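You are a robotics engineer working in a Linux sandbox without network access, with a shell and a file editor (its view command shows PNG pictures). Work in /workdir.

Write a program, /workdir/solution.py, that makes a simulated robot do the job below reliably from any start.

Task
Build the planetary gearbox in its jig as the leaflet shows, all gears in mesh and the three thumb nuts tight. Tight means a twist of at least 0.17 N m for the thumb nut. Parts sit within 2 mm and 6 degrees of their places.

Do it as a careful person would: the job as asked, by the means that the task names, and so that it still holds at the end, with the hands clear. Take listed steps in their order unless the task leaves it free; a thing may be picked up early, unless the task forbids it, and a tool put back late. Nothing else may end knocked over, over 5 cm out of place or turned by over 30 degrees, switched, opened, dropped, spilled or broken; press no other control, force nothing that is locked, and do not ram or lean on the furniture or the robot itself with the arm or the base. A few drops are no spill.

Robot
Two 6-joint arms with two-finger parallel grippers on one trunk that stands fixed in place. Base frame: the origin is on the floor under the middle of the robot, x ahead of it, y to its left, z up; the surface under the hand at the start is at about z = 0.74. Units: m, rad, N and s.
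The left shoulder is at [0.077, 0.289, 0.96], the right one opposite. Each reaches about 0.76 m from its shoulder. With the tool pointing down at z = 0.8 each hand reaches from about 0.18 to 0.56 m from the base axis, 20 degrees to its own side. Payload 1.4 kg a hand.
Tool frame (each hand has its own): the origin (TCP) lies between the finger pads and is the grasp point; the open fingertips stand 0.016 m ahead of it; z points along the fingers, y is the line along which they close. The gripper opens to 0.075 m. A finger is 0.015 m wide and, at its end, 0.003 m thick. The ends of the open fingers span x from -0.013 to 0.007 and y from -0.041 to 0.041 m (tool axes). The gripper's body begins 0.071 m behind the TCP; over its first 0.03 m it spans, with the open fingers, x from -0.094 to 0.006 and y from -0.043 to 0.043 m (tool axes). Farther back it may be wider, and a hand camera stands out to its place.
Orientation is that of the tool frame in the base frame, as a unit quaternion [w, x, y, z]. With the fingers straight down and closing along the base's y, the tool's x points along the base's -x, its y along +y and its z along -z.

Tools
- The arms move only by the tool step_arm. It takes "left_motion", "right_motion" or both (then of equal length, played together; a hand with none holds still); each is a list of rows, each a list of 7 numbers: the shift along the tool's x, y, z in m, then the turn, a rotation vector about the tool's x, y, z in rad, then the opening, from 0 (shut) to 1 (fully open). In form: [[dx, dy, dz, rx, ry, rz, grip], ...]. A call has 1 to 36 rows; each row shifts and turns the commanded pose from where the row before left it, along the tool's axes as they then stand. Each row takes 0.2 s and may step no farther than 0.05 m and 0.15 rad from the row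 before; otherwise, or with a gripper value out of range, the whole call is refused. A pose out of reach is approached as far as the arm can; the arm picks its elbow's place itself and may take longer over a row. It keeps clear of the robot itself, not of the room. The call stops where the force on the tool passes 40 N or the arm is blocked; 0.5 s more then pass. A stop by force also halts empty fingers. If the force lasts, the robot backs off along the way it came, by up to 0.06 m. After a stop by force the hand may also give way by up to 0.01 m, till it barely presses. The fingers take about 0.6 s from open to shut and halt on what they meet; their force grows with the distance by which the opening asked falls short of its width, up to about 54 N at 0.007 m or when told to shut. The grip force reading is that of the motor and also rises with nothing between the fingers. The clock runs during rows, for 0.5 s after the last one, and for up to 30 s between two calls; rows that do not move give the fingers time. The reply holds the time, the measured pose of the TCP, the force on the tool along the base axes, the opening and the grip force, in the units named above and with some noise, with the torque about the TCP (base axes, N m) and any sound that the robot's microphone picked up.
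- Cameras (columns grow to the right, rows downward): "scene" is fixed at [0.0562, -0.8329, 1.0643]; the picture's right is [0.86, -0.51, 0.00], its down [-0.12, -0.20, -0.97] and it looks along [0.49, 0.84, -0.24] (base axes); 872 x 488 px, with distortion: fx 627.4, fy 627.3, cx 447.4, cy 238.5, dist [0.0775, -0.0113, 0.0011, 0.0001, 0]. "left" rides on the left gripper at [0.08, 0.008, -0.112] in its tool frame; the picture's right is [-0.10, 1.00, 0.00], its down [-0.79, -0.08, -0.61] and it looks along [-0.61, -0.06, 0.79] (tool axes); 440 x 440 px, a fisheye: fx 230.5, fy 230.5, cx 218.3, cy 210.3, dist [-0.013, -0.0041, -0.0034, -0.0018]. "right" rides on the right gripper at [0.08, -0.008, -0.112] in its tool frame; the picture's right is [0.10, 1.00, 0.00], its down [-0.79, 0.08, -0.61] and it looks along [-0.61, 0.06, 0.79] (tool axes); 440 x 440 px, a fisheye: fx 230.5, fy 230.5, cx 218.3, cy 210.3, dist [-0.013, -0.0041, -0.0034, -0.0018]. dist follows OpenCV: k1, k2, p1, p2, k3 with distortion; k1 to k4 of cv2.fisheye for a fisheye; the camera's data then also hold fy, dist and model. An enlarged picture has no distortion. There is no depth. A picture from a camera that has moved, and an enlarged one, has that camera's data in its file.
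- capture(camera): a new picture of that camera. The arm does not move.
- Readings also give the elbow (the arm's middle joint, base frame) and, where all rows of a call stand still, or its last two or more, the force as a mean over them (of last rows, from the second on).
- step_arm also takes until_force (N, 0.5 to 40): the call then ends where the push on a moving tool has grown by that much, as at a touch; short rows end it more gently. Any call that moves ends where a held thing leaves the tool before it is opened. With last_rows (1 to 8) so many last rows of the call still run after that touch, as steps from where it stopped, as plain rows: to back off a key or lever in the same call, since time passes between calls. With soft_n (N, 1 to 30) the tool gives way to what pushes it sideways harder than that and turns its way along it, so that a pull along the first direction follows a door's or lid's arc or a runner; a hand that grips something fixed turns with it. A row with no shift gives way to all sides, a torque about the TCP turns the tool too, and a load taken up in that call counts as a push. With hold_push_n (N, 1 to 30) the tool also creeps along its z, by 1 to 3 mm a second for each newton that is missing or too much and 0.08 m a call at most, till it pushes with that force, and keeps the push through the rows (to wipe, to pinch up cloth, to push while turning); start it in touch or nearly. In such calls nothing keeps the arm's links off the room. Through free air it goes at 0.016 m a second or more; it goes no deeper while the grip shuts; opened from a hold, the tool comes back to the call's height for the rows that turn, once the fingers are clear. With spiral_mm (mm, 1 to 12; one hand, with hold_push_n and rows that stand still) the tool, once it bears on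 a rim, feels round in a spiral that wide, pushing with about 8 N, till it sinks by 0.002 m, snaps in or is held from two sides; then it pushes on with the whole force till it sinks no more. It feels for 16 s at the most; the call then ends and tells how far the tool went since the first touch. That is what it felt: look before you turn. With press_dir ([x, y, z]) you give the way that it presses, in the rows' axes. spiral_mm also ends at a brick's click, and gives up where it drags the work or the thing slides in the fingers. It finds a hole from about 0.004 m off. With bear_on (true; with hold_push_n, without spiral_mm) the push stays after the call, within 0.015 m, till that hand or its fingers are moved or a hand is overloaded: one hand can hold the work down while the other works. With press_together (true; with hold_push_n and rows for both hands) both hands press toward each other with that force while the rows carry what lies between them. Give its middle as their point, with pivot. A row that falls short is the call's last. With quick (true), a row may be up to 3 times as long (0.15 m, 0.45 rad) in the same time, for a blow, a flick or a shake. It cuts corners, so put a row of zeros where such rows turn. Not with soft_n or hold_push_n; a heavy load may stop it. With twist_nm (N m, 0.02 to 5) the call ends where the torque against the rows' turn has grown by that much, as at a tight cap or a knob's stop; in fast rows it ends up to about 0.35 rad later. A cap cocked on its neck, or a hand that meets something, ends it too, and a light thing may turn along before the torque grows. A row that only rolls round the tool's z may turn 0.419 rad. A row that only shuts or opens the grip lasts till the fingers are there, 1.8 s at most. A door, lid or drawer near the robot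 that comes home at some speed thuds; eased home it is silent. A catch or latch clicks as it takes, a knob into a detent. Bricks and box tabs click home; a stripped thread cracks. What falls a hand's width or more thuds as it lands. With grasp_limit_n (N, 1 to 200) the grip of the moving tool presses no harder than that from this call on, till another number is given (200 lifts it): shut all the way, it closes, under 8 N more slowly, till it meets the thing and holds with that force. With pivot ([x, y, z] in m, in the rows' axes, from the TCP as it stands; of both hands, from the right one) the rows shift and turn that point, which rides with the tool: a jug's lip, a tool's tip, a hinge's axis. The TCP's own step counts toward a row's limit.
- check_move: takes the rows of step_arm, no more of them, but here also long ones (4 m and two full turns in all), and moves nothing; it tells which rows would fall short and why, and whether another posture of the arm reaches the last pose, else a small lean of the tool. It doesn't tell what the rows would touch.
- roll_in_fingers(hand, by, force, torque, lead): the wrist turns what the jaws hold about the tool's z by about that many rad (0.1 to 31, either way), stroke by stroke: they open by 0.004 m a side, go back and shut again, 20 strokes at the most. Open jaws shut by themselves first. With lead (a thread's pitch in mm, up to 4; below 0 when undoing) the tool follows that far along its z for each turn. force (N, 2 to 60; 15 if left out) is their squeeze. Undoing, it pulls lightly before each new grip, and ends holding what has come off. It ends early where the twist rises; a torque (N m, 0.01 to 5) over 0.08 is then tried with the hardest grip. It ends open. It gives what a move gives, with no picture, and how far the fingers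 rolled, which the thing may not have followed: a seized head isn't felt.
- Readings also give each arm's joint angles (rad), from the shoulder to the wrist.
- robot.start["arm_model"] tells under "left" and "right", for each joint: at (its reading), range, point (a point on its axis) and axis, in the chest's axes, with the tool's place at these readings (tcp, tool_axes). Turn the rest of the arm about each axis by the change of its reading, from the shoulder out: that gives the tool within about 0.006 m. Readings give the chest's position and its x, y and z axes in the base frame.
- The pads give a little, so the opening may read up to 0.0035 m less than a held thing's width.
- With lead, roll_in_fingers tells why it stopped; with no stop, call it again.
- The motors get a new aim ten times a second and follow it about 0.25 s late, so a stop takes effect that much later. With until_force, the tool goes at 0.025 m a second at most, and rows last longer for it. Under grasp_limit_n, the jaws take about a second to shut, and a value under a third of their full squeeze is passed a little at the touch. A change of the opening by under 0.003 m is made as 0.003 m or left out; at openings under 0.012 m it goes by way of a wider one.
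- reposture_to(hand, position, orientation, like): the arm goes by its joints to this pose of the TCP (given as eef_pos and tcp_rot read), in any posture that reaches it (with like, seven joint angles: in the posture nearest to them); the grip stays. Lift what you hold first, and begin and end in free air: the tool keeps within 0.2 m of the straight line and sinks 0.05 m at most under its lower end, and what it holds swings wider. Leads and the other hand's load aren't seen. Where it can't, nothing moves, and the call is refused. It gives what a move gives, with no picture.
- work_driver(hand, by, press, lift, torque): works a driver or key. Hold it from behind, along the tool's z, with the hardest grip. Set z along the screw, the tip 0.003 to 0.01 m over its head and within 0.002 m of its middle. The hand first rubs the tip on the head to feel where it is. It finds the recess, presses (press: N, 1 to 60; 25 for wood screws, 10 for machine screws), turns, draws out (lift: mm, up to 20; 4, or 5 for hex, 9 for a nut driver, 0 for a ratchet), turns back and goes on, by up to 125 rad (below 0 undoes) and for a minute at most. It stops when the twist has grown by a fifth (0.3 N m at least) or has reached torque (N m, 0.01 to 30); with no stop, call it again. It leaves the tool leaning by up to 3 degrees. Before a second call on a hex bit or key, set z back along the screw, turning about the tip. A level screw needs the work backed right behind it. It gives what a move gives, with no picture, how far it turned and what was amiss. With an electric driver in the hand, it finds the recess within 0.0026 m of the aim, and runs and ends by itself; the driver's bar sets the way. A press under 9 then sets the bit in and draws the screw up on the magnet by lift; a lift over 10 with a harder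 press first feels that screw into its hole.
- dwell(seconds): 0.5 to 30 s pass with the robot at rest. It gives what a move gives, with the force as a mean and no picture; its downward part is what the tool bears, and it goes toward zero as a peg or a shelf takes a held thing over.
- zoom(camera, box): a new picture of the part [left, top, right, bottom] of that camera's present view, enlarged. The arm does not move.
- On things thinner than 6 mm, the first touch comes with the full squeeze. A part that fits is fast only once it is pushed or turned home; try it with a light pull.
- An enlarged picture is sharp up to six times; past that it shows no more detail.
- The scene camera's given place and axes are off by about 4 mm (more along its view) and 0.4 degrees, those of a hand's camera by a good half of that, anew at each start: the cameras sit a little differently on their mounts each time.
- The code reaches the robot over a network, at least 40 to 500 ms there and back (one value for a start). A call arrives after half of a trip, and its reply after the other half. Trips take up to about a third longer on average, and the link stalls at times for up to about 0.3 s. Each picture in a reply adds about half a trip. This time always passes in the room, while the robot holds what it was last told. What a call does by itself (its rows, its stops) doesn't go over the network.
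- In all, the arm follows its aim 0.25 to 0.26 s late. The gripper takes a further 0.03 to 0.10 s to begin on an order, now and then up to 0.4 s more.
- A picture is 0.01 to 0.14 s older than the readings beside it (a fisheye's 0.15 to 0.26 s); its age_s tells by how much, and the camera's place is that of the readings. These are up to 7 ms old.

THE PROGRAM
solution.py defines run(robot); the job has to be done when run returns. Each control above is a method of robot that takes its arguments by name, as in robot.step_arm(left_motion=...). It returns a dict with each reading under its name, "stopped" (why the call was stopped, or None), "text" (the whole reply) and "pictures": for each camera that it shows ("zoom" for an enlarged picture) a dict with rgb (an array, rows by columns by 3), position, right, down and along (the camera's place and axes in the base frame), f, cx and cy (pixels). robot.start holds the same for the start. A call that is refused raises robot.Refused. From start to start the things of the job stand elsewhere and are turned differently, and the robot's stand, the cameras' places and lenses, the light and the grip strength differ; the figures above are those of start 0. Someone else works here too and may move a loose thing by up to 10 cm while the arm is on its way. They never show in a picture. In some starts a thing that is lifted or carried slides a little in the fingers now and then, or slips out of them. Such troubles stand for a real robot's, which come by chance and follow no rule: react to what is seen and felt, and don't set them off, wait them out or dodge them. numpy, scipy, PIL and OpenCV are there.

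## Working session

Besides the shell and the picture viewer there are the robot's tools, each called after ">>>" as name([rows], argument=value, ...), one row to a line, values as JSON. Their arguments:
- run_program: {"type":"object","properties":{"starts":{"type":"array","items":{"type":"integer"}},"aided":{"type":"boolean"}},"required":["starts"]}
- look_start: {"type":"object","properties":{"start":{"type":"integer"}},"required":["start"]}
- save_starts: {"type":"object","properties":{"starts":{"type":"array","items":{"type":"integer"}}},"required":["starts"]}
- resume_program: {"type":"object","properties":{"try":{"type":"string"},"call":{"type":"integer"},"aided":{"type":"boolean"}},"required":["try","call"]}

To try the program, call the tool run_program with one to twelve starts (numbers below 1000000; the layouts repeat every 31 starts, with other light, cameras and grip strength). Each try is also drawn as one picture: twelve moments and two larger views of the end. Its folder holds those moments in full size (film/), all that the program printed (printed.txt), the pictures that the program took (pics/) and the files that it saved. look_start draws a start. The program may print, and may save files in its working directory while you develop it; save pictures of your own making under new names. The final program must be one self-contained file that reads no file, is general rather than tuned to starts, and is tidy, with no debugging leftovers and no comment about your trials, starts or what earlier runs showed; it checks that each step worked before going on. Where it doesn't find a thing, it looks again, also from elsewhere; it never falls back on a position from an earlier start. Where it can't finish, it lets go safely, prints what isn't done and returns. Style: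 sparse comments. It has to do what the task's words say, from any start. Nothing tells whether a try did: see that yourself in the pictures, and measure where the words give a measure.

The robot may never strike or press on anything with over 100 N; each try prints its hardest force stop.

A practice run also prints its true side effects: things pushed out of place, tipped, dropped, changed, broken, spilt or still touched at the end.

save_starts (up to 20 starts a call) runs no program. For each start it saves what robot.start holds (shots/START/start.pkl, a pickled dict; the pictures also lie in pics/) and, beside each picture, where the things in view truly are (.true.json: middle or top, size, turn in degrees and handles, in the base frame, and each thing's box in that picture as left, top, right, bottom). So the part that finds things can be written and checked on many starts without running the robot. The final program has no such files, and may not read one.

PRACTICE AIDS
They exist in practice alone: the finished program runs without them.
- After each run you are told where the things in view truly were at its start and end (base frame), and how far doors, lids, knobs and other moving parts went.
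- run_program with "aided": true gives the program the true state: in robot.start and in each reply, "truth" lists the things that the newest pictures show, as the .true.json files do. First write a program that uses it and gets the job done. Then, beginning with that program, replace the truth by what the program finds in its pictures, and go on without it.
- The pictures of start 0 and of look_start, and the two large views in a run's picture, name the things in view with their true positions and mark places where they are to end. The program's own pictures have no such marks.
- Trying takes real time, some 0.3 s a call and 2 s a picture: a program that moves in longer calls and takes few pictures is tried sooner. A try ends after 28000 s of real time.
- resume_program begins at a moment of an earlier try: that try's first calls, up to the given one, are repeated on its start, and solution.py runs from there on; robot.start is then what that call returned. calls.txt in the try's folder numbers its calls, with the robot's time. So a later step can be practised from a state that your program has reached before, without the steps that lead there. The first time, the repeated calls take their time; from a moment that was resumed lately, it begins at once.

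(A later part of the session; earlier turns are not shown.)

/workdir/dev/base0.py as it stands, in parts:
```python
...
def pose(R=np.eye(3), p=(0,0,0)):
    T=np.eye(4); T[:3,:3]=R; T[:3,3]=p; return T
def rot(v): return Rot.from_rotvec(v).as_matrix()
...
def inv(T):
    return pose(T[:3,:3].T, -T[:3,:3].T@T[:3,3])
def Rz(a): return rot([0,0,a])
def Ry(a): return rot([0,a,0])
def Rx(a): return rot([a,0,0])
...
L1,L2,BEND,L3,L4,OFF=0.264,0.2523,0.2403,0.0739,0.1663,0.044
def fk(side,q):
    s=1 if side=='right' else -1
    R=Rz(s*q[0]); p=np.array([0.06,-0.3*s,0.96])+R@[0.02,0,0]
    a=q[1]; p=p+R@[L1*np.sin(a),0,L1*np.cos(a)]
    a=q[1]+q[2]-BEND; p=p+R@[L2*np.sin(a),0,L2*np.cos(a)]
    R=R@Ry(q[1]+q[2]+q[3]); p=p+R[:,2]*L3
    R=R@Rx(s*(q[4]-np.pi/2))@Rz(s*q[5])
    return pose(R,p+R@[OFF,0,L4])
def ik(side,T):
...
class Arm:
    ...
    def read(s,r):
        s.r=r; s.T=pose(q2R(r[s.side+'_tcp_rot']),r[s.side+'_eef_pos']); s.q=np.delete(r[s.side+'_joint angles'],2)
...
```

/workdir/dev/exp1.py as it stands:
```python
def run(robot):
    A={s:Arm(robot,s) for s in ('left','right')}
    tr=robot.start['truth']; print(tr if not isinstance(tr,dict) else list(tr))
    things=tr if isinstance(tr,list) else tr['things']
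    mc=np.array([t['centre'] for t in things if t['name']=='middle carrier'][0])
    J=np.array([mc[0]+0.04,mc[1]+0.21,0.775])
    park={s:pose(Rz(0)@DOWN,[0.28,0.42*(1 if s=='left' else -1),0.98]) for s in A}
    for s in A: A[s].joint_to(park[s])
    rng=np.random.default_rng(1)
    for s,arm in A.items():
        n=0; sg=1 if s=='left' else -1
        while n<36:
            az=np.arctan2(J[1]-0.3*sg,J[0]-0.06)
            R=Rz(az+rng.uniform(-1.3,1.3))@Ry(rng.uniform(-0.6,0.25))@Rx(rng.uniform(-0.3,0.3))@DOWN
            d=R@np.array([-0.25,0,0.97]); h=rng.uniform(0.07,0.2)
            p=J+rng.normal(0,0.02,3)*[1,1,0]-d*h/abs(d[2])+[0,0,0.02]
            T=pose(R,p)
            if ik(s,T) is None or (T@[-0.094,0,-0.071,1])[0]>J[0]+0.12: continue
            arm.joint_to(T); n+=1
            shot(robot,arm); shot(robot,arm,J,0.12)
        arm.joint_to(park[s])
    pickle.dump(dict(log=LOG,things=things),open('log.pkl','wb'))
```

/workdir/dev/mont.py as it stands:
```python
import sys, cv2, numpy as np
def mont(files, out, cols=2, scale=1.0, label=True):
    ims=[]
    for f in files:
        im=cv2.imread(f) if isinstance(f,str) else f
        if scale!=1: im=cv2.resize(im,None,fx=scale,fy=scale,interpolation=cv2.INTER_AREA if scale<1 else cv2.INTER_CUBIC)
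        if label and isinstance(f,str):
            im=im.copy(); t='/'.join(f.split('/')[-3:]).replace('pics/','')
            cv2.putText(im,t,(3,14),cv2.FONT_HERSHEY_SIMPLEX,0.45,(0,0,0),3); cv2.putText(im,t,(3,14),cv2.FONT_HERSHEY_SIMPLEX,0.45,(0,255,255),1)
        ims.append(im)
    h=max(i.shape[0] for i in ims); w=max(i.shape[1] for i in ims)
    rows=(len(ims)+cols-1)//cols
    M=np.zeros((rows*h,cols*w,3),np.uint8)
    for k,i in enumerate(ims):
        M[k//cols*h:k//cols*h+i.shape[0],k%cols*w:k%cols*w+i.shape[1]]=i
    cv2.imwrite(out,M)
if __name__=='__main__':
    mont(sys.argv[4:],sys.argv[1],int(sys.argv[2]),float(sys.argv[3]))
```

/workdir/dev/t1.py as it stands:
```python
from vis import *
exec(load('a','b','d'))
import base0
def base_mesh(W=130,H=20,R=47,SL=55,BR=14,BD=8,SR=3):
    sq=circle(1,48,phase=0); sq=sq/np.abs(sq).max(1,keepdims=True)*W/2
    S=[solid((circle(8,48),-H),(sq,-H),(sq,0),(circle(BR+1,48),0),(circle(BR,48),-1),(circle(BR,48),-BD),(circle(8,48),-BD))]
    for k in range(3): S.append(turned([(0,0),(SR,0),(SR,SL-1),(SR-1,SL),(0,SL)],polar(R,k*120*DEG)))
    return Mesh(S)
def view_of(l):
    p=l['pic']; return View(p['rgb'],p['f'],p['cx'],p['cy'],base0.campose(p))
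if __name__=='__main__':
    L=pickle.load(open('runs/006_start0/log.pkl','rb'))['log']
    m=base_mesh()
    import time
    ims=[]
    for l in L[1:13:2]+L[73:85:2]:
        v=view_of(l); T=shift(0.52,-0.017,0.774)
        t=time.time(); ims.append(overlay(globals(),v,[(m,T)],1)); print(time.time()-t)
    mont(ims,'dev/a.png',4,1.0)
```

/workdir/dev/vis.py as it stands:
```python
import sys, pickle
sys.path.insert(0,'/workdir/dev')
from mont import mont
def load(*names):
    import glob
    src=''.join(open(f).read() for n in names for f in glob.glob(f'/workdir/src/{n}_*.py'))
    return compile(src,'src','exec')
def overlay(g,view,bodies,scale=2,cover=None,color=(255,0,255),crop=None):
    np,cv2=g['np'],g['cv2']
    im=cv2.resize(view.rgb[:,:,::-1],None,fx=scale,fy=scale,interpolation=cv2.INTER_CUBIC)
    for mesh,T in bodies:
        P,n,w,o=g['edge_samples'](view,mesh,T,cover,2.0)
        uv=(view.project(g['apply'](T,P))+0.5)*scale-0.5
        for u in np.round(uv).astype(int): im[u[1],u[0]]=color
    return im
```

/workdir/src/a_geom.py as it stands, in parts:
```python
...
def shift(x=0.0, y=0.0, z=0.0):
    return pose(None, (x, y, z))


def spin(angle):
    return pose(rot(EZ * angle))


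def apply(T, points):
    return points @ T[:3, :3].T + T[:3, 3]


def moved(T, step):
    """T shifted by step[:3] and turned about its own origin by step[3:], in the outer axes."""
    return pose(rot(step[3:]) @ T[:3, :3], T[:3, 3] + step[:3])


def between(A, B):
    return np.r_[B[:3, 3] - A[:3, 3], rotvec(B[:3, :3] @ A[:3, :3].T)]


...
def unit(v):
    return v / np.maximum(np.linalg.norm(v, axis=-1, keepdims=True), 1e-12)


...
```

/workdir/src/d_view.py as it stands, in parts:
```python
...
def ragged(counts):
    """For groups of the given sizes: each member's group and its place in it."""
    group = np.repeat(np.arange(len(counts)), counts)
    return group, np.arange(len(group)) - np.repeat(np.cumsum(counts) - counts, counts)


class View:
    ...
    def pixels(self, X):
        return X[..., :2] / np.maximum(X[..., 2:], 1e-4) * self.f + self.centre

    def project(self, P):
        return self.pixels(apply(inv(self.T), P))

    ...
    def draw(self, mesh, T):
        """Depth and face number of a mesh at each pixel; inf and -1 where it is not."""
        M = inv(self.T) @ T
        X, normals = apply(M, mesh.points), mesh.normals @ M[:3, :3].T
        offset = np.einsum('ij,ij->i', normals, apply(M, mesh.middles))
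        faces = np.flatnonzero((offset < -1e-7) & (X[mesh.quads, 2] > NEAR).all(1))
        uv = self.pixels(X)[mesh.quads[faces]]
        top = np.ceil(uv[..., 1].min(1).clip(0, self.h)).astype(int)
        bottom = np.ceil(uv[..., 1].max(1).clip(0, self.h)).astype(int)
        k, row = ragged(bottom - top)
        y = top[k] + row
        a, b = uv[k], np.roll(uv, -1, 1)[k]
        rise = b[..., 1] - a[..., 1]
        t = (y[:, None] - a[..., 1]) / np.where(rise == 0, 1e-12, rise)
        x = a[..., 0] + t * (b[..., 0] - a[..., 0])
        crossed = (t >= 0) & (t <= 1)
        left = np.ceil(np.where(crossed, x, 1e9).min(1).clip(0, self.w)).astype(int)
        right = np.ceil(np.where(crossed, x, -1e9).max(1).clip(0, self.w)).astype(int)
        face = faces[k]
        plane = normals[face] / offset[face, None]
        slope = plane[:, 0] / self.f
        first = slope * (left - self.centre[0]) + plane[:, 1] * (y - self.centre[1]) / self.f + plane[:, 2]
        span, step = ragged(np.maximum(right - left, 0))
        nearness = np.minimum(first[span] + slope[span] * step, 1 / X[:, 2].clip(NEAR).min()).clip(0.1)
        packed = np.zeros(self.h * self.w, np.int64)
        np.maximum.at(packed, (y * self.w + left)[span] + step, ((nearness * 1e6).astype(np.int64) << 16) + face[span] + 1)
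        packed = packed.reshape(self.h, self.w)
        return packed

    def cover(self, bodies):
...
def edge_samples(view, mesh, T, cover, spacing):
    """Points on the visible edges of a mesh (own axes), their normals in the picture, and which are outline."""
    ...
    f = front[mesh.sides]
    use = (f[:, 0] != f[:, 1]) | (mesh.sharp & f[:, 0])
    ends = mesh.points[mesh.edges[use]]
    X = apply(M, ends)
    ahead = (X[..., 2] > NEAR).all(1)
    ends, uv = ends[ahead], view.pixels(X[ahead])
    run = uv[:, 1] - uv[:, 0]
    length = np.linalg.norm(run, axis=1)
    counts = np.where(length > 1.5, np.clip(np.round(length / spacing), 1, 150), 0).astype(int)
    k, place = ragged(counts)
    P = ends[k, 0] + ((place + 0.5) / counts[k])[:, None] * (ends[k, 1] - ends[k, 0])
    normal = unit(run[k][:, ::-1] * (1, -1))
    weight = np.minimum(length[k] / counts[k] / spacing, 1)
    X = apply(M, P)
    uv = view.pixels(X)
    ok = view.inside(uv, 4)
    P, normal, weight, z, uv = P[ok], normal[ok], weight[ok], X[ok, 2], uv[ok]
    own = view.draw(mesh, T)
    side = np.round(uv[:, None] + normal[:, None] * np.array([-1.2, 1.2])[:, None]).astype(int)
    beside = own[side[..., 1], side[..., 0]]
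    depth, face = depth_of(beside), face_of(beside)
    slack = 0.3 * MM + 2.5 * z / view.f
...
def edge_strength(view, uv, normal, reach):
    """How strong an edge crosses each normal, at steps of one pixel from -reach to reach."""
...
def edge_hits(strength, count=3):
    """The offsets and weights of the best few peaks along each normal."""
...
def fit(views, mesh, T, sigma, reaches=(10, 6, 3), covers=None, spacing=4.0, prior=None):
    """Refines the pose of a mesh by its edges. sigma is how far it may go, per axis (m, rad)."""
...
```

View /workdir/dev/a.png

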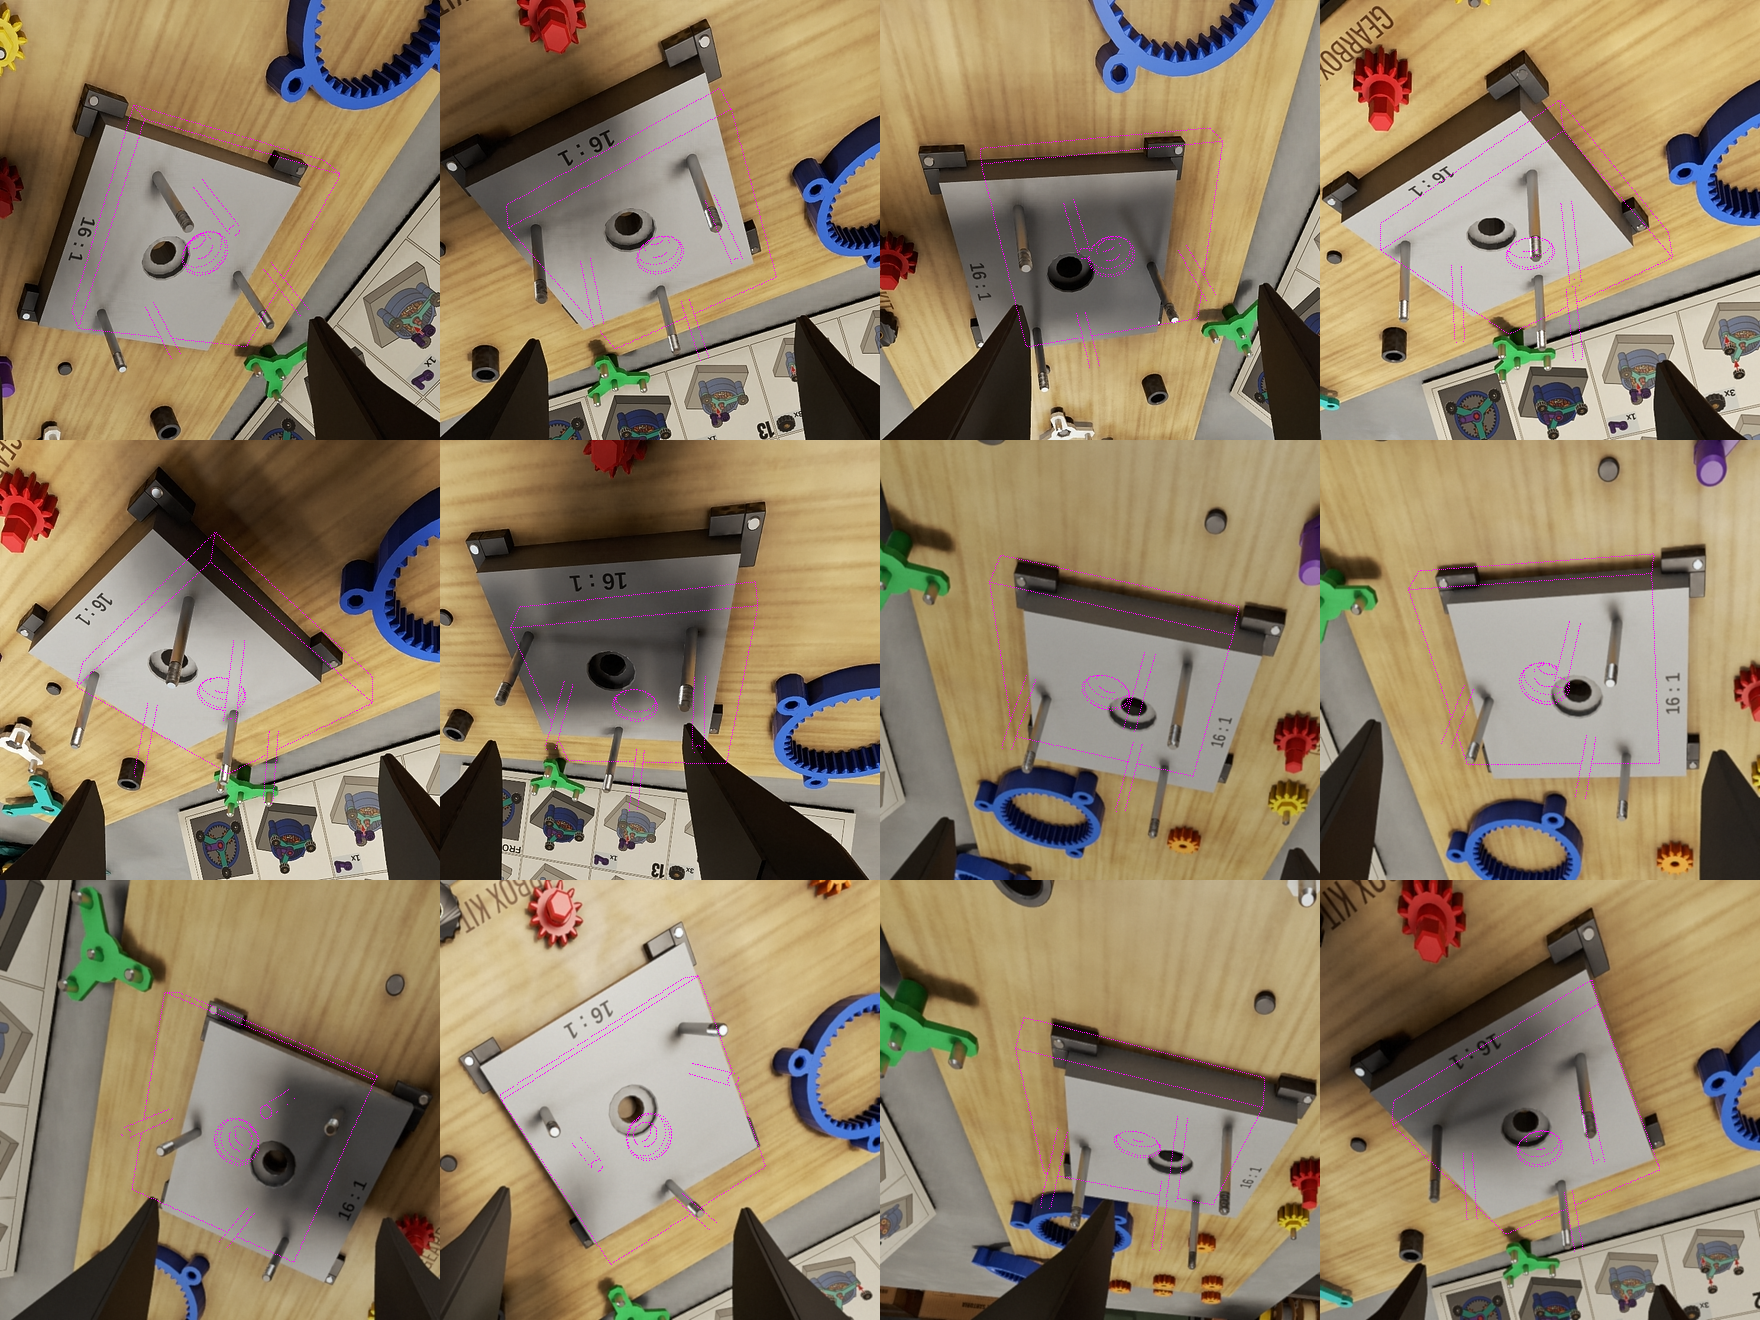

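```bash
cd /workdir && python3 - <<'E'
s=open('src/d_view.py').read()
s=s.replace('''    counts = np.where(length > 1.5, np.clip(np.round(length / spacing), 1, 150), 0).astype(int)
    k, place = ragged(counts)
    P = ends[k, 0] + ((place + 0.5) / counts[k])[:, None] * (ends[k, 1] - ends[k, 0])
    normal = unit(run[k][:, ::-1] * (1, -1))
    weight = np.minimum(length[k] / counts[k] / spacing, 1)
''','''    counts = np.diff(np.floor(np.r_[0, np.cumsum(length.clip(0, 900))] / spacing)).astype(int)
    k, place = ragged(counts)
    P = ends[k, 0] + ((place + 0.5) / counts[k])[:, None] * (ends[k, 1] - ends[k, 0])
    normal = unit(run[k][:, ::-1] * (1, -1))
    weight = np.clip(length[k] / 4, 0.5, 1)
''')
s=s.replace('''        packed = packed.reshape(self.h, self.w)
        return packed
''','''        return packed.reshape(self.h, self.w)
''')
s+='''
def edge_maps(view, blur):
    """Edge strength by direction, in eight bins, spread by blur pixels."""
    gx, gy = (cv2.Sobel(view.soft, cv2.CV_32F, *d, ksize=3) / 4 for d in ((1, 0), (0, 1)))
    xx, xy, yy = (gx * gx).sum(2), (gx * gy).sum(2), (gy * gy).sum(2)
    maps = []
    for angle in np.arange(8) * np.pi / 8:
        c, s = float(np.cos(angle)), float(np.sin(angle))
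        power = np.maximum(c * c * xx + 2 * c * s * xy + s * s * yy - 3 * (s * s * xx - 2 * c * s * xy + c * c * yy), 0)
        maps.append(cv2.GaussianBlur(power / (power + 20.0 ** 2), (0, 0), blur))
    return np.array(maps)


def slides(view, mesh, T, maps, reach, step, cover=None, count=3):
    """The best shifts of a mesh across the picture, as (merit, pose)."""
    P, normal, weight, _ = edge_samples(view, mesh, T, cover, 6.0)
    if len(P) < 10:
        return []
    uv = np.round(view.project(apply(T, P))).astype(int)
    bins = np.round(np.arctan2(normal[:, 1], normal[:, 0]) / np.pi * 8).astype(int) % 8
    steps = np.arange(-(reach // step), reach // step + 1) * step
    padded = np.pad(maps, ((0, 0), (reach, reach), (reach, reach)))
    merit = np.zeros((len(steps), len(steps)), np.float32)
    for (u, v), b in zip(uv + reach + steps[0], bins):
        merit += padded[b, v:v + len(steps) * step:step, u:u + len(steps) * step:step]
    peaks = np.argwhere(merit >= cv2.dilate(merit, np.ones((5, 5))))
    peaks = peaks[np.argsort(-merit[tuple(peaks.T)])[:count]]
    depth = apply(inv(view.T) @ T, P)[:, 2].mean()
    return [(merit[i, j] / len(P), shift(*view.T[:3, :2] @ steps[[j, i]] * depth / view.f) @ T) for i, j in peaks]

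'''
open('src/d_view.py','w').write(s)
E
cat > dev/calib.py <<'E'
# joint fit of model dimensions and poses (development only)
def calibrate(builder,params,groups,free,iters=4,reach=3,sigma=None,verbose=True,spacing=3.0):
    """groups: list of dict(views,T,covers[,sigma])"""
    params=dict(params)
    for it in range(iters):
        m=builder(**params)
        D=[]
        for k in free:
            p2=dict(params); p2[k]+=0.01; D.append((builder(**p2).points-m.points)/0.01)
        D=np.array(D); nf=len(free)
        H=np.eye(nf)*0.5; g=np.zeros(nf); sc=[]
        A,B=m.points[m.edges[:,0]],m.points[m.edges[:,1]]; AB=B-A; L2=(AB*AB).sum(1)
        for G in groups:
            covers=G.get('covers') or [None]*len(G['views'])
            sg=np.array(G.get('sigma',sigma if sigma is not None else [0.01]*3+[0.1]*3))
            f=fit(G['views'],m,G['T'],sg,(reach+1,reach),covers); G['T']=T=f.T; G['fit']=f; sc.append(f.score)
            Hh=np.zeros((6+nf,6+nf)); gg=np.zeros(6+nf); Hh[:6,:6]=np.diag(1/sg**2)
            for v,c in zip(G['views'],covers):
                P,n,w,o=edge_samples(v,m,T,c,spacing)
                if len(P)<10: continue
                t=(((P@AB.T)-(A*AB).sum(1))/L2).clip(0,1)
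                d2=(P*P).sum(1)[:,None]-2*P@A.T+(A*A).sum(1)-2*t*((P@AB.T)-(A*AB).sum(1))+t*t*L2
                e=d2.argmin(1); t=t[np.arange(len(P)),e]
                dP=D[:,m.edges[e,0]]*(1-t)[:,None]+D[:,m.edges[e,1]]*t[:,None]
                uv=v.project(apply(T,P)); off,mer=edge_hits(edge_strength(v,uv,n,reach+1))
                lk=mer*np.exp(-0.5*(off/(reach*0.45))**2); sh=lk/(lk.sum(1,keepdims=True)+0.15)*w[:,None]
                arm=P@T[:3,:3].T; X=apply(inv(v.T),arm+T[:3,3])
                gr=(np.c_[n,-(n*X[:,:2]).sum(1)/X[:,2]]*(v.f/X[:,2:]))@v.T[:3,:3].T
                J=np.c_[gr,np.cross(arm,gr),np.einsum('kij,ij->ik',dP@T[:3,:3].T,gr)]
                Hh+=(J.T*sh.sum(1))@J; gg+=J.T@(sh*off).sum(1)
            K=np.linalg.solve(Hh[:6,:6],np.c_[Hh[:6,6:],gg[:6]])
            H+=Hh[6:,6:]-Hh[6:,:6]@K[:,:-1]; g+=gg[6:]-Hh[6:,:6]@K[:,-1]
        d=np.linalg.solve(H,g)
        for k,x in zip(free,d): params[k]+=x
        if verbose and it==iters-1: print('score %.3f'%np.mean(sc),' '.join('%s=%.2f(%.2f)'%(k,params[k],s) for k,s in zip(free,np.sqrt(np.diag(np.linalg.inv(H))))))
    return params
E
cat > dev/t2.py <<'E'
from t1 import *
exec(open('dev/calib.py').read())
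import time
out={}
m=base_mesh()
for st in (0,2,10,14):
    D=pickle.load(open(f'runs/006_start{st}/log.pkl','rb')); L=D['log']
    mc=np.array([t['centre'] for t in D['things'] if t['name']=='middle carrier'][0])
    T0=shift(mc[0]+0.02,mc[1]+0.2,0.774)
    t=time.time(); G=[]
    for i,l in enumerate(L):
        if 'dist' in l['pic']: continue
        v=view_of(l); maps=edge_maps(v,3)
        C=sorted([c for a in (-4,0,4) for c in slides(v,m,T0@spin(a*DEG),maps,70,3)],key=lambda c:-c[0])[:3]
        f=max([fit([v],m,c[1],[0.02]*3+[0.1]*3,(14,10,6,3)) for c in C],key=lambda f:f.score)
        G.append(dict(views=[v],T=f.T,score=f.score,i=i,l=l))
    print(st,time.time()-t,np.round([g['score'] for g in G],2))
    out[st]=G
good=[g for G in out.values() for g in G if g['score']>0.3]
p=dict(W=130,H=20,R=47,SL=55,BR=14,BD=8,SR=3)
p=calibrate(base_mesh,p,good[::3],['H','R','SL','BR','BD','SR'],4,6)
p=calibrate(base_mesh,p,good[::2],['H','R','SL','BR','BD','SR'],4,3)
m=base_mesh(**p)
for G in out.values():
    for g in G:
        f=fit(g['views'],m,g['T'],[0.02]*3+[0.1]*3,(10,6,3,3)); g['T']=f.T; g['score']=f.score
    print(np.round([g['score'] for g in G],2))
mont([overlay(globals(),g['views'][0],[(m,g['T'])],2) for g in out[0][:3]+out[10][40:43]],'dev/a.png',3,0.75)
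pickle.dump({s:[dict(T=g['T'],score=g['score'],cam=g['views'][0].T,**{k:g['l'][k] for k in ('side','q','cmd','F')},tool=g['l']['T']) for g in G] for s,G in out.items()},open('dev/jigposes.pkl','wb'))
E
python3 dev/t2.py
```

```text
0 6.370513439178467 [0.48 0.46 0.44 0.41 0.54 0.45 0.54 0.4  0.38 0.42 0.44 0.51 0.51 0.43
 0.48 0.47 0.44 0.46 0.43 0.5  0.41 0.56 0.44 0.42 0.46 0.44 0.51 0.52
 0.51 0.46 0.46 0.43 0.45 0.51 0.43 0.42 0.42 0.47 0.55 0.62 0.42 0.44
 0.51 0.45 0.48 0.44 0.48 0.46 0.4  0.52 0.6  0.44 0.45 0.47 0.49 0.45
 0.43 0.43 0.44 0.39 0.42 0.44 0.43 0.52 0.5  0.47 0.46 0.4  0.41 0.45
 0.47 0.36]
2 6.269518852233887 [0.44 0.44 0.44 0.46 0.37 0.41 0.46 0.4  0.52 0.4  0.52 0.5  0.47 0.45
 0.36 0.52 0.43 0.58 0.51 0.35 0.51 0.48 0.39 0.46 0.51 0.48 0.4  0.52
 0.41 0.44 0.57 0.48 0.41 0.45 0.47 0.39 0.46 0.39 0.52 0.39 0.42 0.48
 0.42 0.41 0.36 0.39 0.41 0.44 0.4  0.43 0.43 0.36 0.41 0.44 0.46 0.43
 0.46 0.62 0.47 0.46 0.51 0.44 0.48 0.45 0.45 0.38 0.44 0.53 0.63 0.44
 0.45 0.47]
10 6.602015495300293 [0.49 0.39 0.55 0.45 0.53 0.39 0.38 0.41 0.47 0.43 0.49 0.46 0.42 0.39
 0.42 0.4  0.51 0.51 0.43 0.42 0.38 0.44 0.46 0.46 0.49 0.46 0.45 0.44
 0.45 0.48 0.42 0.46 0.44 0.39 0.44 0.46 0.52 0.45 0.41 0.46 0.49 0.42
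 0.38 0.36 0.49 0.44 0.54 0.42 0.41 0.37 0.47 0.44 0.5  0.42 0.41 0.53
 0.42 0.45 0.51 0.46 0.45 0.42 0.5  0.45 0.4  0.48 0.55 0.51 0.43 0.4
 0.53 0.42]
14 6.626615762710571 [0.42 0.44 0.39 0.46 0.52 0.39 0.47 0.43 0.55 0.39 0.54 0.38 0.44 0.42
 0.45 0.34 0.42 0.62 0.5  0.41 0.5  0.53 0.38 0.42 0.51 0.45 0.35 0.54
 0.41 0.47 0.49 0.37 0.43 0.45 0.39 0.56 0.39 0.4  0.42 0.42 0.43 0.39
 0.43 0.41 0.34 0.38 0.46 0.49 0.43 0.38 0.47 0.46 0.45 0.53 0.44 0.47
 0.41 0.45 0.39 0.43 0.46 0.44 0.45 0.35 0.38 0.38 0.43 0.41 0.4  0.43
 0.45 0.39]
score 0.509 H=24.02(0.02) R=50.45(0.01) SL=55.88(0.04) BR=14.01(0.01) BD=5.61(0.03) SR=1.61(0.01)
score 0.589 H=24.71(0.01) R=51.07(0.01) SL=56.08(0.06) BR=14.51(0.01) BD=6.03(0.02) SR=0.69(0.01)
[0.65 0.63 0.6  0.64 0.63 0.6  0.64 0.59 0.61 0.59 0.56 0.64 0.58 0.58
 0.63 0.62 0.59 0.59 0.68 0.64 0.63 0.66 0.61 0.6  0.64 0.57 0.62 0.64
 0.65 0.61 0.62 0.62 0.47 0.62 0.68 0.63 0.61 0.64 0.64 0.67 0.45 0.63
 0.58 0.58 0.61 0.67 0.64 0.37 0.66 0.66 0.64 0.61 0.61 0.64 0.62 0.61
 0.61 0.45 0.52 0.59 0.61 0.57 0.61 0.62 0.66 0.59 0.55 0.53 0.59 0.57
 0.62 0.51]
[0.63 0.64 0.43 0.6  0.63 0.58 0.62 0.57 0.63 0.62 0.63 0.6  0.59 0.56
 0.58 0.63 0.53 0.64 0.6  0.38 0.64 0.62 0.53 0.53 0.62 0.58 0.6  0.64
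 0.53 0.62 0.67 0.61 0.39 0.59 0.64 0.67 0.65 0.62 0.65 0.57 0.58 0.41
 0.54 0.58 0.65 0.54 0.6  0.58 0.6  0.67 0.61 0.6  0.61 0.6  0.61 0.64
 0.51 0.68 0.44 0.62 0.55 0.64 0.59 0.65 0.64 0.61 0.64 0.68 0.68 0.6
 0.57 0.61]
[0.65 0.63 0.61 0.62 0.64 0.6  0.61 0.59 0.58 0.58 0.64 0.58 0.68 0.62
 0.6  0.62 0.65 0.64 0.63 0.48 0.64 0.62 0.62 0.61 0.58 0.61 0.62 0.67
 0.63 0.63 0.63 0.66 0.62 0.66 0.69 0.58 0.61 0.55 0.63 0.62 0.66 0.62
 0.62 0.58 0.65 0.6  0.66 0.62 0.63 0.55 0.66 0.62 0.66 0.63 0.67 0.64
 0.59 0.39 0.64 0.58 0.66 0.62 0.65 0.45 0.63 0.62 0.67 0.57 0.58 0.62
 0.62 0.59]
[0.62 0.64 0.62 0.61 0.6  0.63 0.63 0.42 0.64 0.62 0.63 0.59 0.6  0.55
 0.55 0.61 0.55 0.67 0.61 0.56 0.65 0.62 0.38 0.59 0.65 0.59 0.58 0.63
 0.58 0.65 0.64 0.56 0.6  0.62 0.43 0.67 0.6  0.42 0.57 0.66 0.63 0.61
 0.41 0.62 0.58 0.58 0.65 0.45 0.61 0.65 0.63 0.45 0.64 0.67 0.61 0.62
 0.6  0.59 0.42 0.6  0.61 0.62 0.63 0.49 0.58 0.58 0.59 0.43 0.63 0.63
 0.63 0.62]
```

View /workdir/dev/a.png

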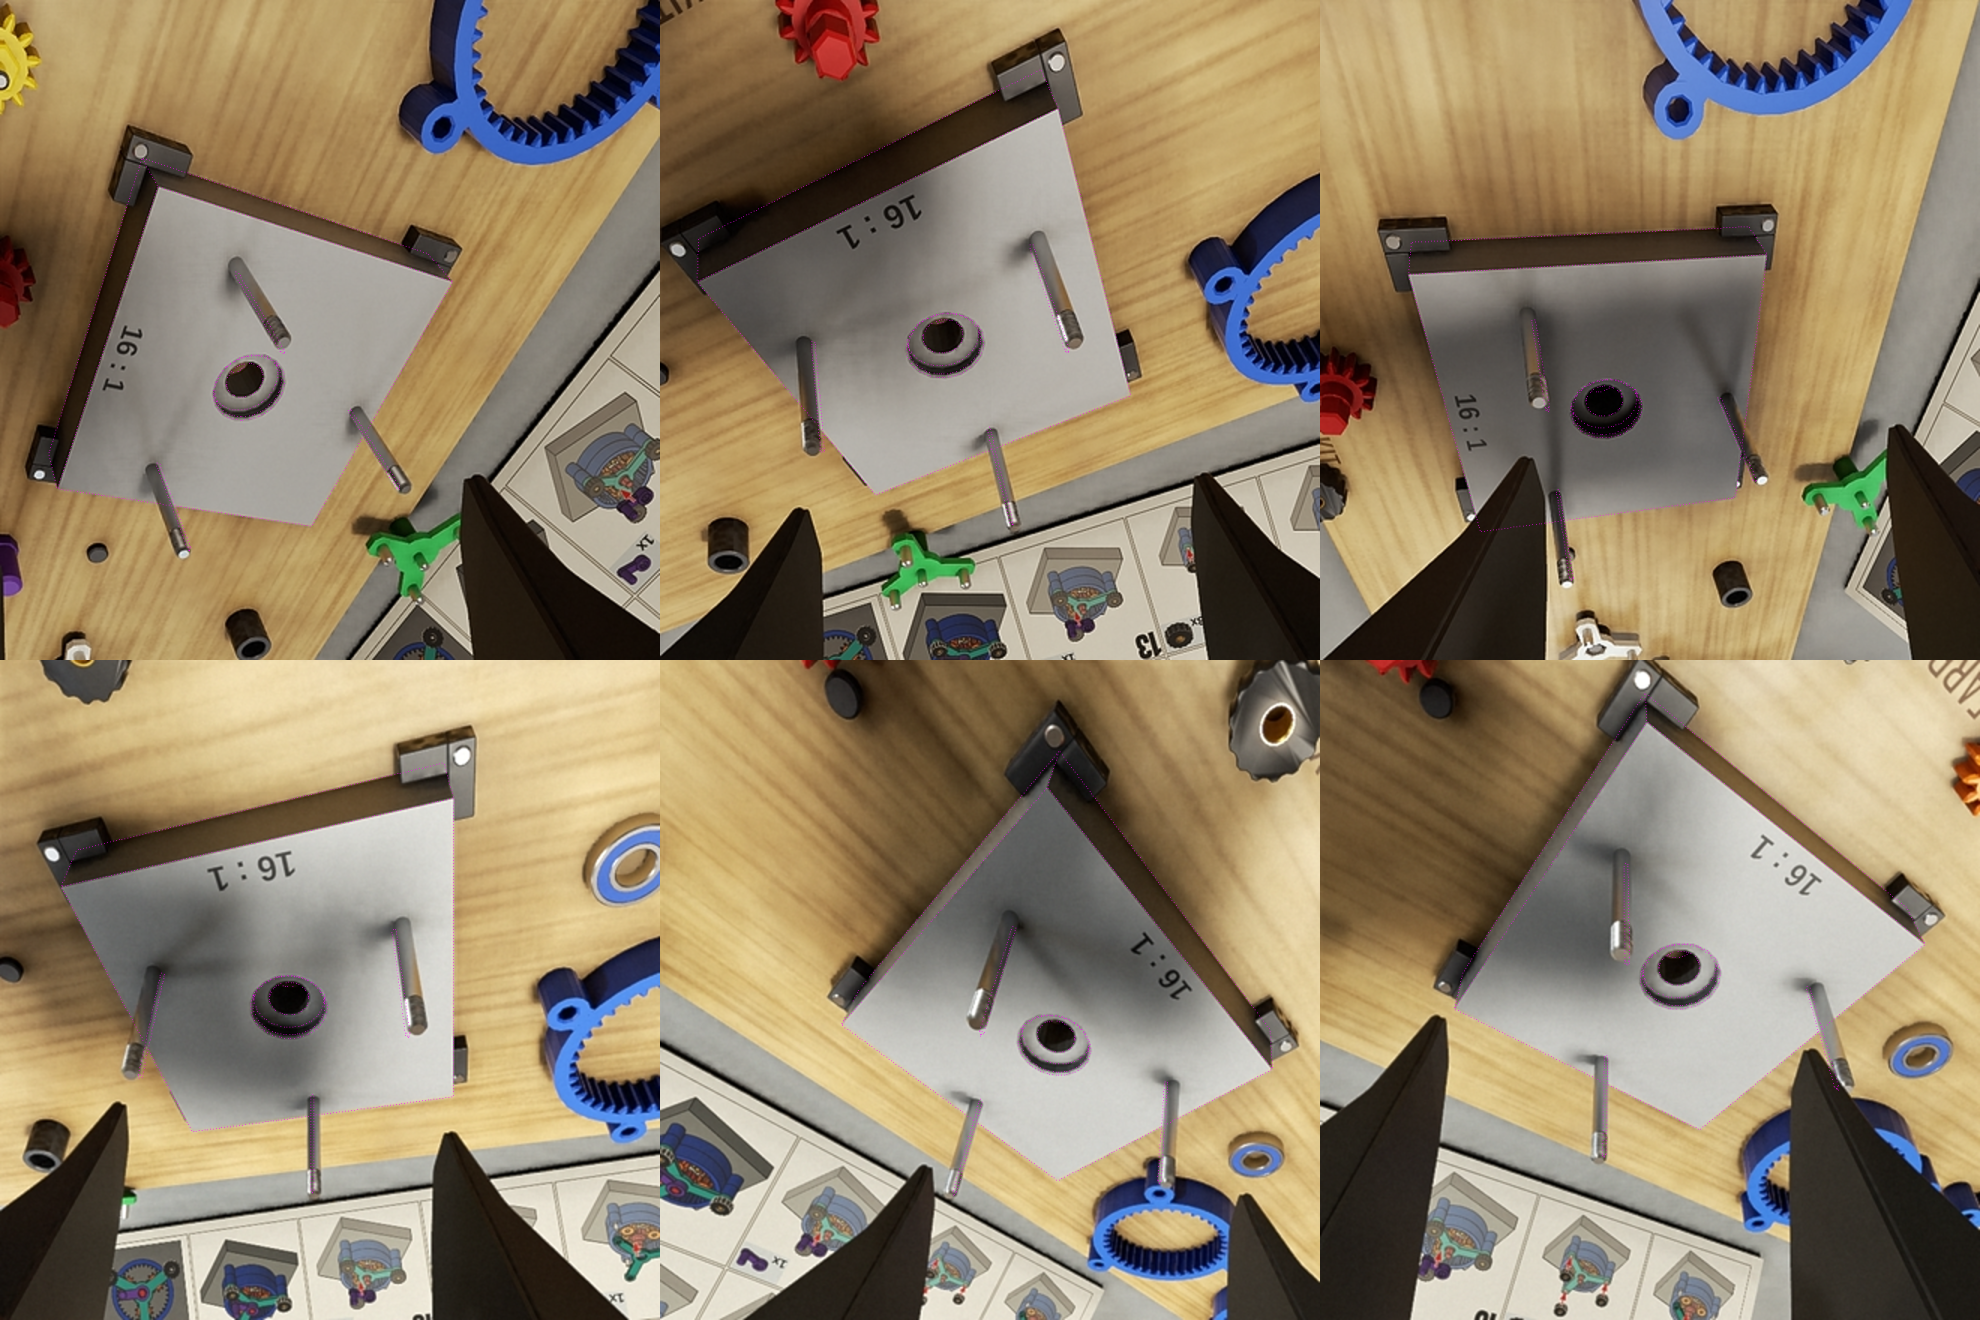

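```bash
cd /workdir && sed -i 's/def base_mesh(W=130,H=20,R=47,SL=55,BR=14,BD=8,SR=3)/def base_mesh(W=130,H=24.7,R=53,SL=56,BR=14.5,BD=6,SR=3)/' dev/t1.py && sed -i 's/p=dict(W=130,H=20,R=47,SL=55,BR=14,BD=8,SR=3)/p=dict(W=130,H=24.7,R=53,SL=56,BR=14.5,BD=6,SR=3)/; s/print(st,time.time()-t,np.round(\[g\[.score.\] for g in G\],2))/pass/; s/    print(np.round(\[g\[.score.\] for g in G\],2))/    print(np.round(np.percentile([g["score"] for g in G],[0,10,50,100]),2))/' dev/t2.py && python3 dev/t2.py
cat > dev/t3.py <<'E'
from vis import *
exec(load('a'))
import base0
from scipy.optimize import least_squares
np.set_printoptions(precision=2,suppress=True,linewidth=170)
D=pickle.load(open('dev/jigposes.pkl','rb'))
def frames(side,q):
    s=1 if side=='right' else -1
    R=base0.Rz(s*q[0]); p0=np.array([0.06,-0.3*s,0.96]); n=R[:,1]
    p1=p0+R@[0.02,0,0]; a=q[1]; p2=p1+R@[0.264*np.sin(a),0,0.264*np.cos(a)]
    a=q[1]+q[2]-0.2403; p3=p2+R@[0.2523*np.sin(a),0,0.2523*np.cos(a)]
    R=R@base0.Ry(q[1]+q[2]+q[3]); p4=p3+R[:,2]*0.0739; a5=s*R[:,0]
    R=R@base0.Rx(s*(q[4]-np.pi/2)); a6=s*R[:,2]
    return np.array([p0,p1,p2,p3,p4,p4]),np.array([[0,0,s],n,n,n,a5,a6])
def gravity(side,q):
    P,A=frames(side,q); T=base0.fk(side,q)
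    coms=[(P[1]+P[2])/2,(P[2]+P[3])/2,(P[3]+P[4])/2,apply(T,np.array([-0.03,0,-0.11]))]; ms=[1.4,1.0,0.6,1.0]; first=[1,2,3,5]
    return np.array([sum(A[j]@np.cross(c-P[j],[0,0,-9.81*m]) for c,m,f in zip(coms,ms,first) if f>=j) for j in range(6)])
if __name__=='__main__':
  for st,G in D.items():
    G=[g for g in G if g['score']>0.55]
    for g in G: g['M']=inv(g['cam'])@g['T']; g['X']=inv(base0.fk(g['side'],g['q']))@g['cam']; g['tau']=gravity(g['side'],g['q']); g['e']=base0.ik(g['side'],g['cmd'])-g['q']
    J0=G[0]['T']
    for mode in ('off','off+flex','off+flex+back'):
        def res(x):
            J=pose(rot([0,0,x[3]]),x[:3]); r=[]
            for g in G:
                y=x[5:29] if g['side']=='left' else x[29:]
                dq=y[:6]+('flex' in mode)*y[12:18]*g['tau']+('back' in mode)*y[18:24]*np.sign(g['e'])
                C=base0.fk(g['side'],g['q']+dq)@g['X']@moved(np.eye(4),y[6:12])
                M=g['M'].copy(); M[:3,3]*=1+x[4]
                b=between(J,C@M); r.append(b/([0.001]*3+[0.005]*3))
            return np.r_[np.ravel(r),x[5:]/np.tile([0.1]*6+[0.002]*3+[0.004]*3+[0.05]*6+[0.02]*6,2)]
        s=least_squares(res,np.r_[J0[:3,3],np.zeros(50)],loss='soft_l1')
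        r=res(s.x)[:len(G)*6].reshape(-1,6)*([1]*3+[0.005/DEG]*3)
        print(st,mode,'J',s.x[:3]*1000,'yaw %.2f scale %.4f'%(s.x[3]/DEG,s.x[4]),'rms',np.sqrt((r**2).mean(0)))
        if mode!='off+flex':
          for y in (s.x[5:29],s.x[29:]): print('    off',y[:6]/DEG,'cam',y[6:9]*1000,y[9:12]/DEG,*(['flex',y[12:18]/DEG,'back',y[18:]/DEG] if mode!='off' else []))
E
python3 dev/t3.py
```

```text
score 0.671 H=24.43(0.02) R=54.38(0.01) SL=56.25(0.03) BR=14.12(0.01) BD=5.57(0.03) SR=2.61(0.01)
score 0.717 H=24.88(0.01) R=54.43(0.01) SL=56.09(0.02) BR=14.54(0.01) BD=6.06(0.02) SR=2.85(0.00)
[0.57 0.66 0.72 0.84]
[0.6  0.64 0.71 0.78]
[0.6  0.69 0.74 0.8 ]
[0.54 0.66 0.72 0.78]
0 off J [488.27 -41.24 778.62] yaw -1.45 scale -0.0449 rms [0.66 0.79 0.72 0.16 0.13 0.15]
    off [ 0.6   0.18  0.32 -1.   -1.13  2.18] cam [-0.78  4.41  3.48] [-0.23  0.06  0.07]
    off [-1.24  0.39  0.1   2.39  1.22 -0.68] cam [-0.27  1.02 -1.6 ] [0.08 0.02 0.02]
0 off+flex J [487.82 -40.64 777.73] yaw -1.39 scale -0.0442 rms [0.63 0.78 0.72 0.13 0.12 0.15]
0 off+flex+back J [487.85 -40.96 777.55] yaw -1.41 scale -0.0444 rms [0.58 0.74 0.69 0.13 0.12 0.13]
    off [ 0.61 -0.28 -0.1  -1.04 -1.12  2.2 ] cam [-0.84  3.4   4.07] [-0.23  0.06  0.07] flex [-0.    0.03  0.12  0.04  0.38  0.3 ] back [-0.05 -0.02 -0.02  0.   -0.01 -0.03]
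    off [-1.18  0.18 -0.5   2.59  1.22 -0.66] cam [-0.1  -0.81 -0.44] [0.06 0.01 0.01] flex [-0.    0.01  0.08  0.27  1.01  0.02] back [-0.04 -0.03 -0.03 -0.02  0.01  0.  ]
2 off J [446.69  21.19 777.32] yaw -0.41 scale -0.0459 rms [0.67 0.75 0.66 0.15 0.13 0.13]
    off [-0.06 -0.04  0.41 -1.75 -0.36 -5.01] cam [ 0.47  2.72 -4.03] [0.01 0.08 0.05]
    off [-1.11  0.18 -0.03 -0.76 -2.34 -0.35] cam [-0.07  1.47  3.79] [-0.02 -0.04 -0.03]
2 off+flex J [446.7   21.48 776.44] yaw -0.37 scale -0.0450 rms [0.65 0.74 0.64 0.15 0.13 0.13]
2 off+flex+back J [446.74  21.26 777.16] yaw -0.36 scale -0.0449 rms [0.64 0.7  0.61 0.15 0.12 0.12]
    off [-0.07 -0.27  0.27 -1.56 -0.34 -4.97] cam [ 0.43  1.75 -3.53] [0.01 0.07 0.05] flex [ 0.    0.02 -0.01  0.21  0.59 -0.01] back [-0.02 -0.05 -0.03 -0.03  0.04 -0.04]
    off [-1.1  -0.02  0.45 -0.66 -2.32 -0.39] cam [-0.07  0.66  4.26] [-0.03 -0.02 -0.01] flex [ 0.    0.02 -0.12  0.43  0.29 -0.35] back [-0.02 -0.03 -0.02 -0.03 -0.01 -0.  ]
10 off J [541.38 -94.73 776.93] yaw -2.03 scale -0.0470 rms [3.71 2.41 4.8  0.41 0.59 0.18]
    off [ 2.35  0.    0.47 -3.21  2.41  1.34] cam [ 2.23  2.64 -1.6 ] [0.05 0.33 0.1 ]
    off [-2.38 -0.01  0.8   0.99 -0.66  0.11] cam [1.47 0.77 2.28] [-0.21 -0.32 -0.29]
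10 off+flex J [542.85 -96.41 774.09] yaw -2.15 scale -0.0457 rms [3.73 2.45 4.74 0.4  0.58 0.17]
10 off+flex+back J [542.72 -96.8  774.79] yaw -2.20 scale -0.0450 rms [3.64 2.41 4.69 0.39 0.55 0.14]
    off [ 2.42  0.75 -0.21 -3.34  2.36  1.24] cam [ 2.35  0.4  -0.17] [0.01 0.33 0.1 ] flex [ 0.   -0.03 -0.05  1.22  0.99  1.53] back [-0.02  0.    0.02  0.11  0.02 -0.08]
    off [-2.65  0.11  3.51  0.85 -0.65  0.01] cam [ 1.36 -0.32  2.89] [-0.23 -0.28 -0.25] flex [-0.   -0.01 -0.48  0.14  0.18  0.19] back [-0.03 -0.06 -0.02 -0.04 -0.07 -0.12]
14 off J [492.7   64.67 778.  ] yaw -0.52 scale -0.0445 rms [0.6  0.77 0.83 0.15 0.14 0.14]
    off [ 0.49 -0.06  0.48 -1.37  0.17  2.29] cam [-1.63 -0.11  0.9 ] [0.13 0.17 0.19]
    off [-0.2   0.21  0.51 -0.13  1.53 -0.99] cam [ 2.11 -0.39 -4.58] [ 0.05 -0.19 -0.22]
14 off+flex J [493.05  66.44 777.53] yaw -0.35 scale -0.0445 rms [0.59 0.77 0.82 0.15 0.13 0.14]
14 off+flex+back J [493.22  66.37 777.67] yaw -0.37 scale -0.0445 rms [0.58 0.76 0.78 0.15 0.13 0.13]
    off [ 0.28 -0.35  0.43 -1.37  0.17  2.24] cam [-1.59 -0.58  1.17] [0.15 0.15 0.18] flex [-0.    0.02  0.02  0.03  0.36  0.18] back [ 0.01 -0.03 -0.02 -0.03  0.03 -0.  ]
    off [-0.07  0.77 -1.84  0.17  1.58 -1.  ] cam [ 1.85 -0.55 -4.05] [ 0.04 -0.15 -0.18] flex [-0.   -0.02  0.32 -0.16 -0.14 -0.07] back [ 0.   -0.03  0.02 -0.   -0.03 -0.07]
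```

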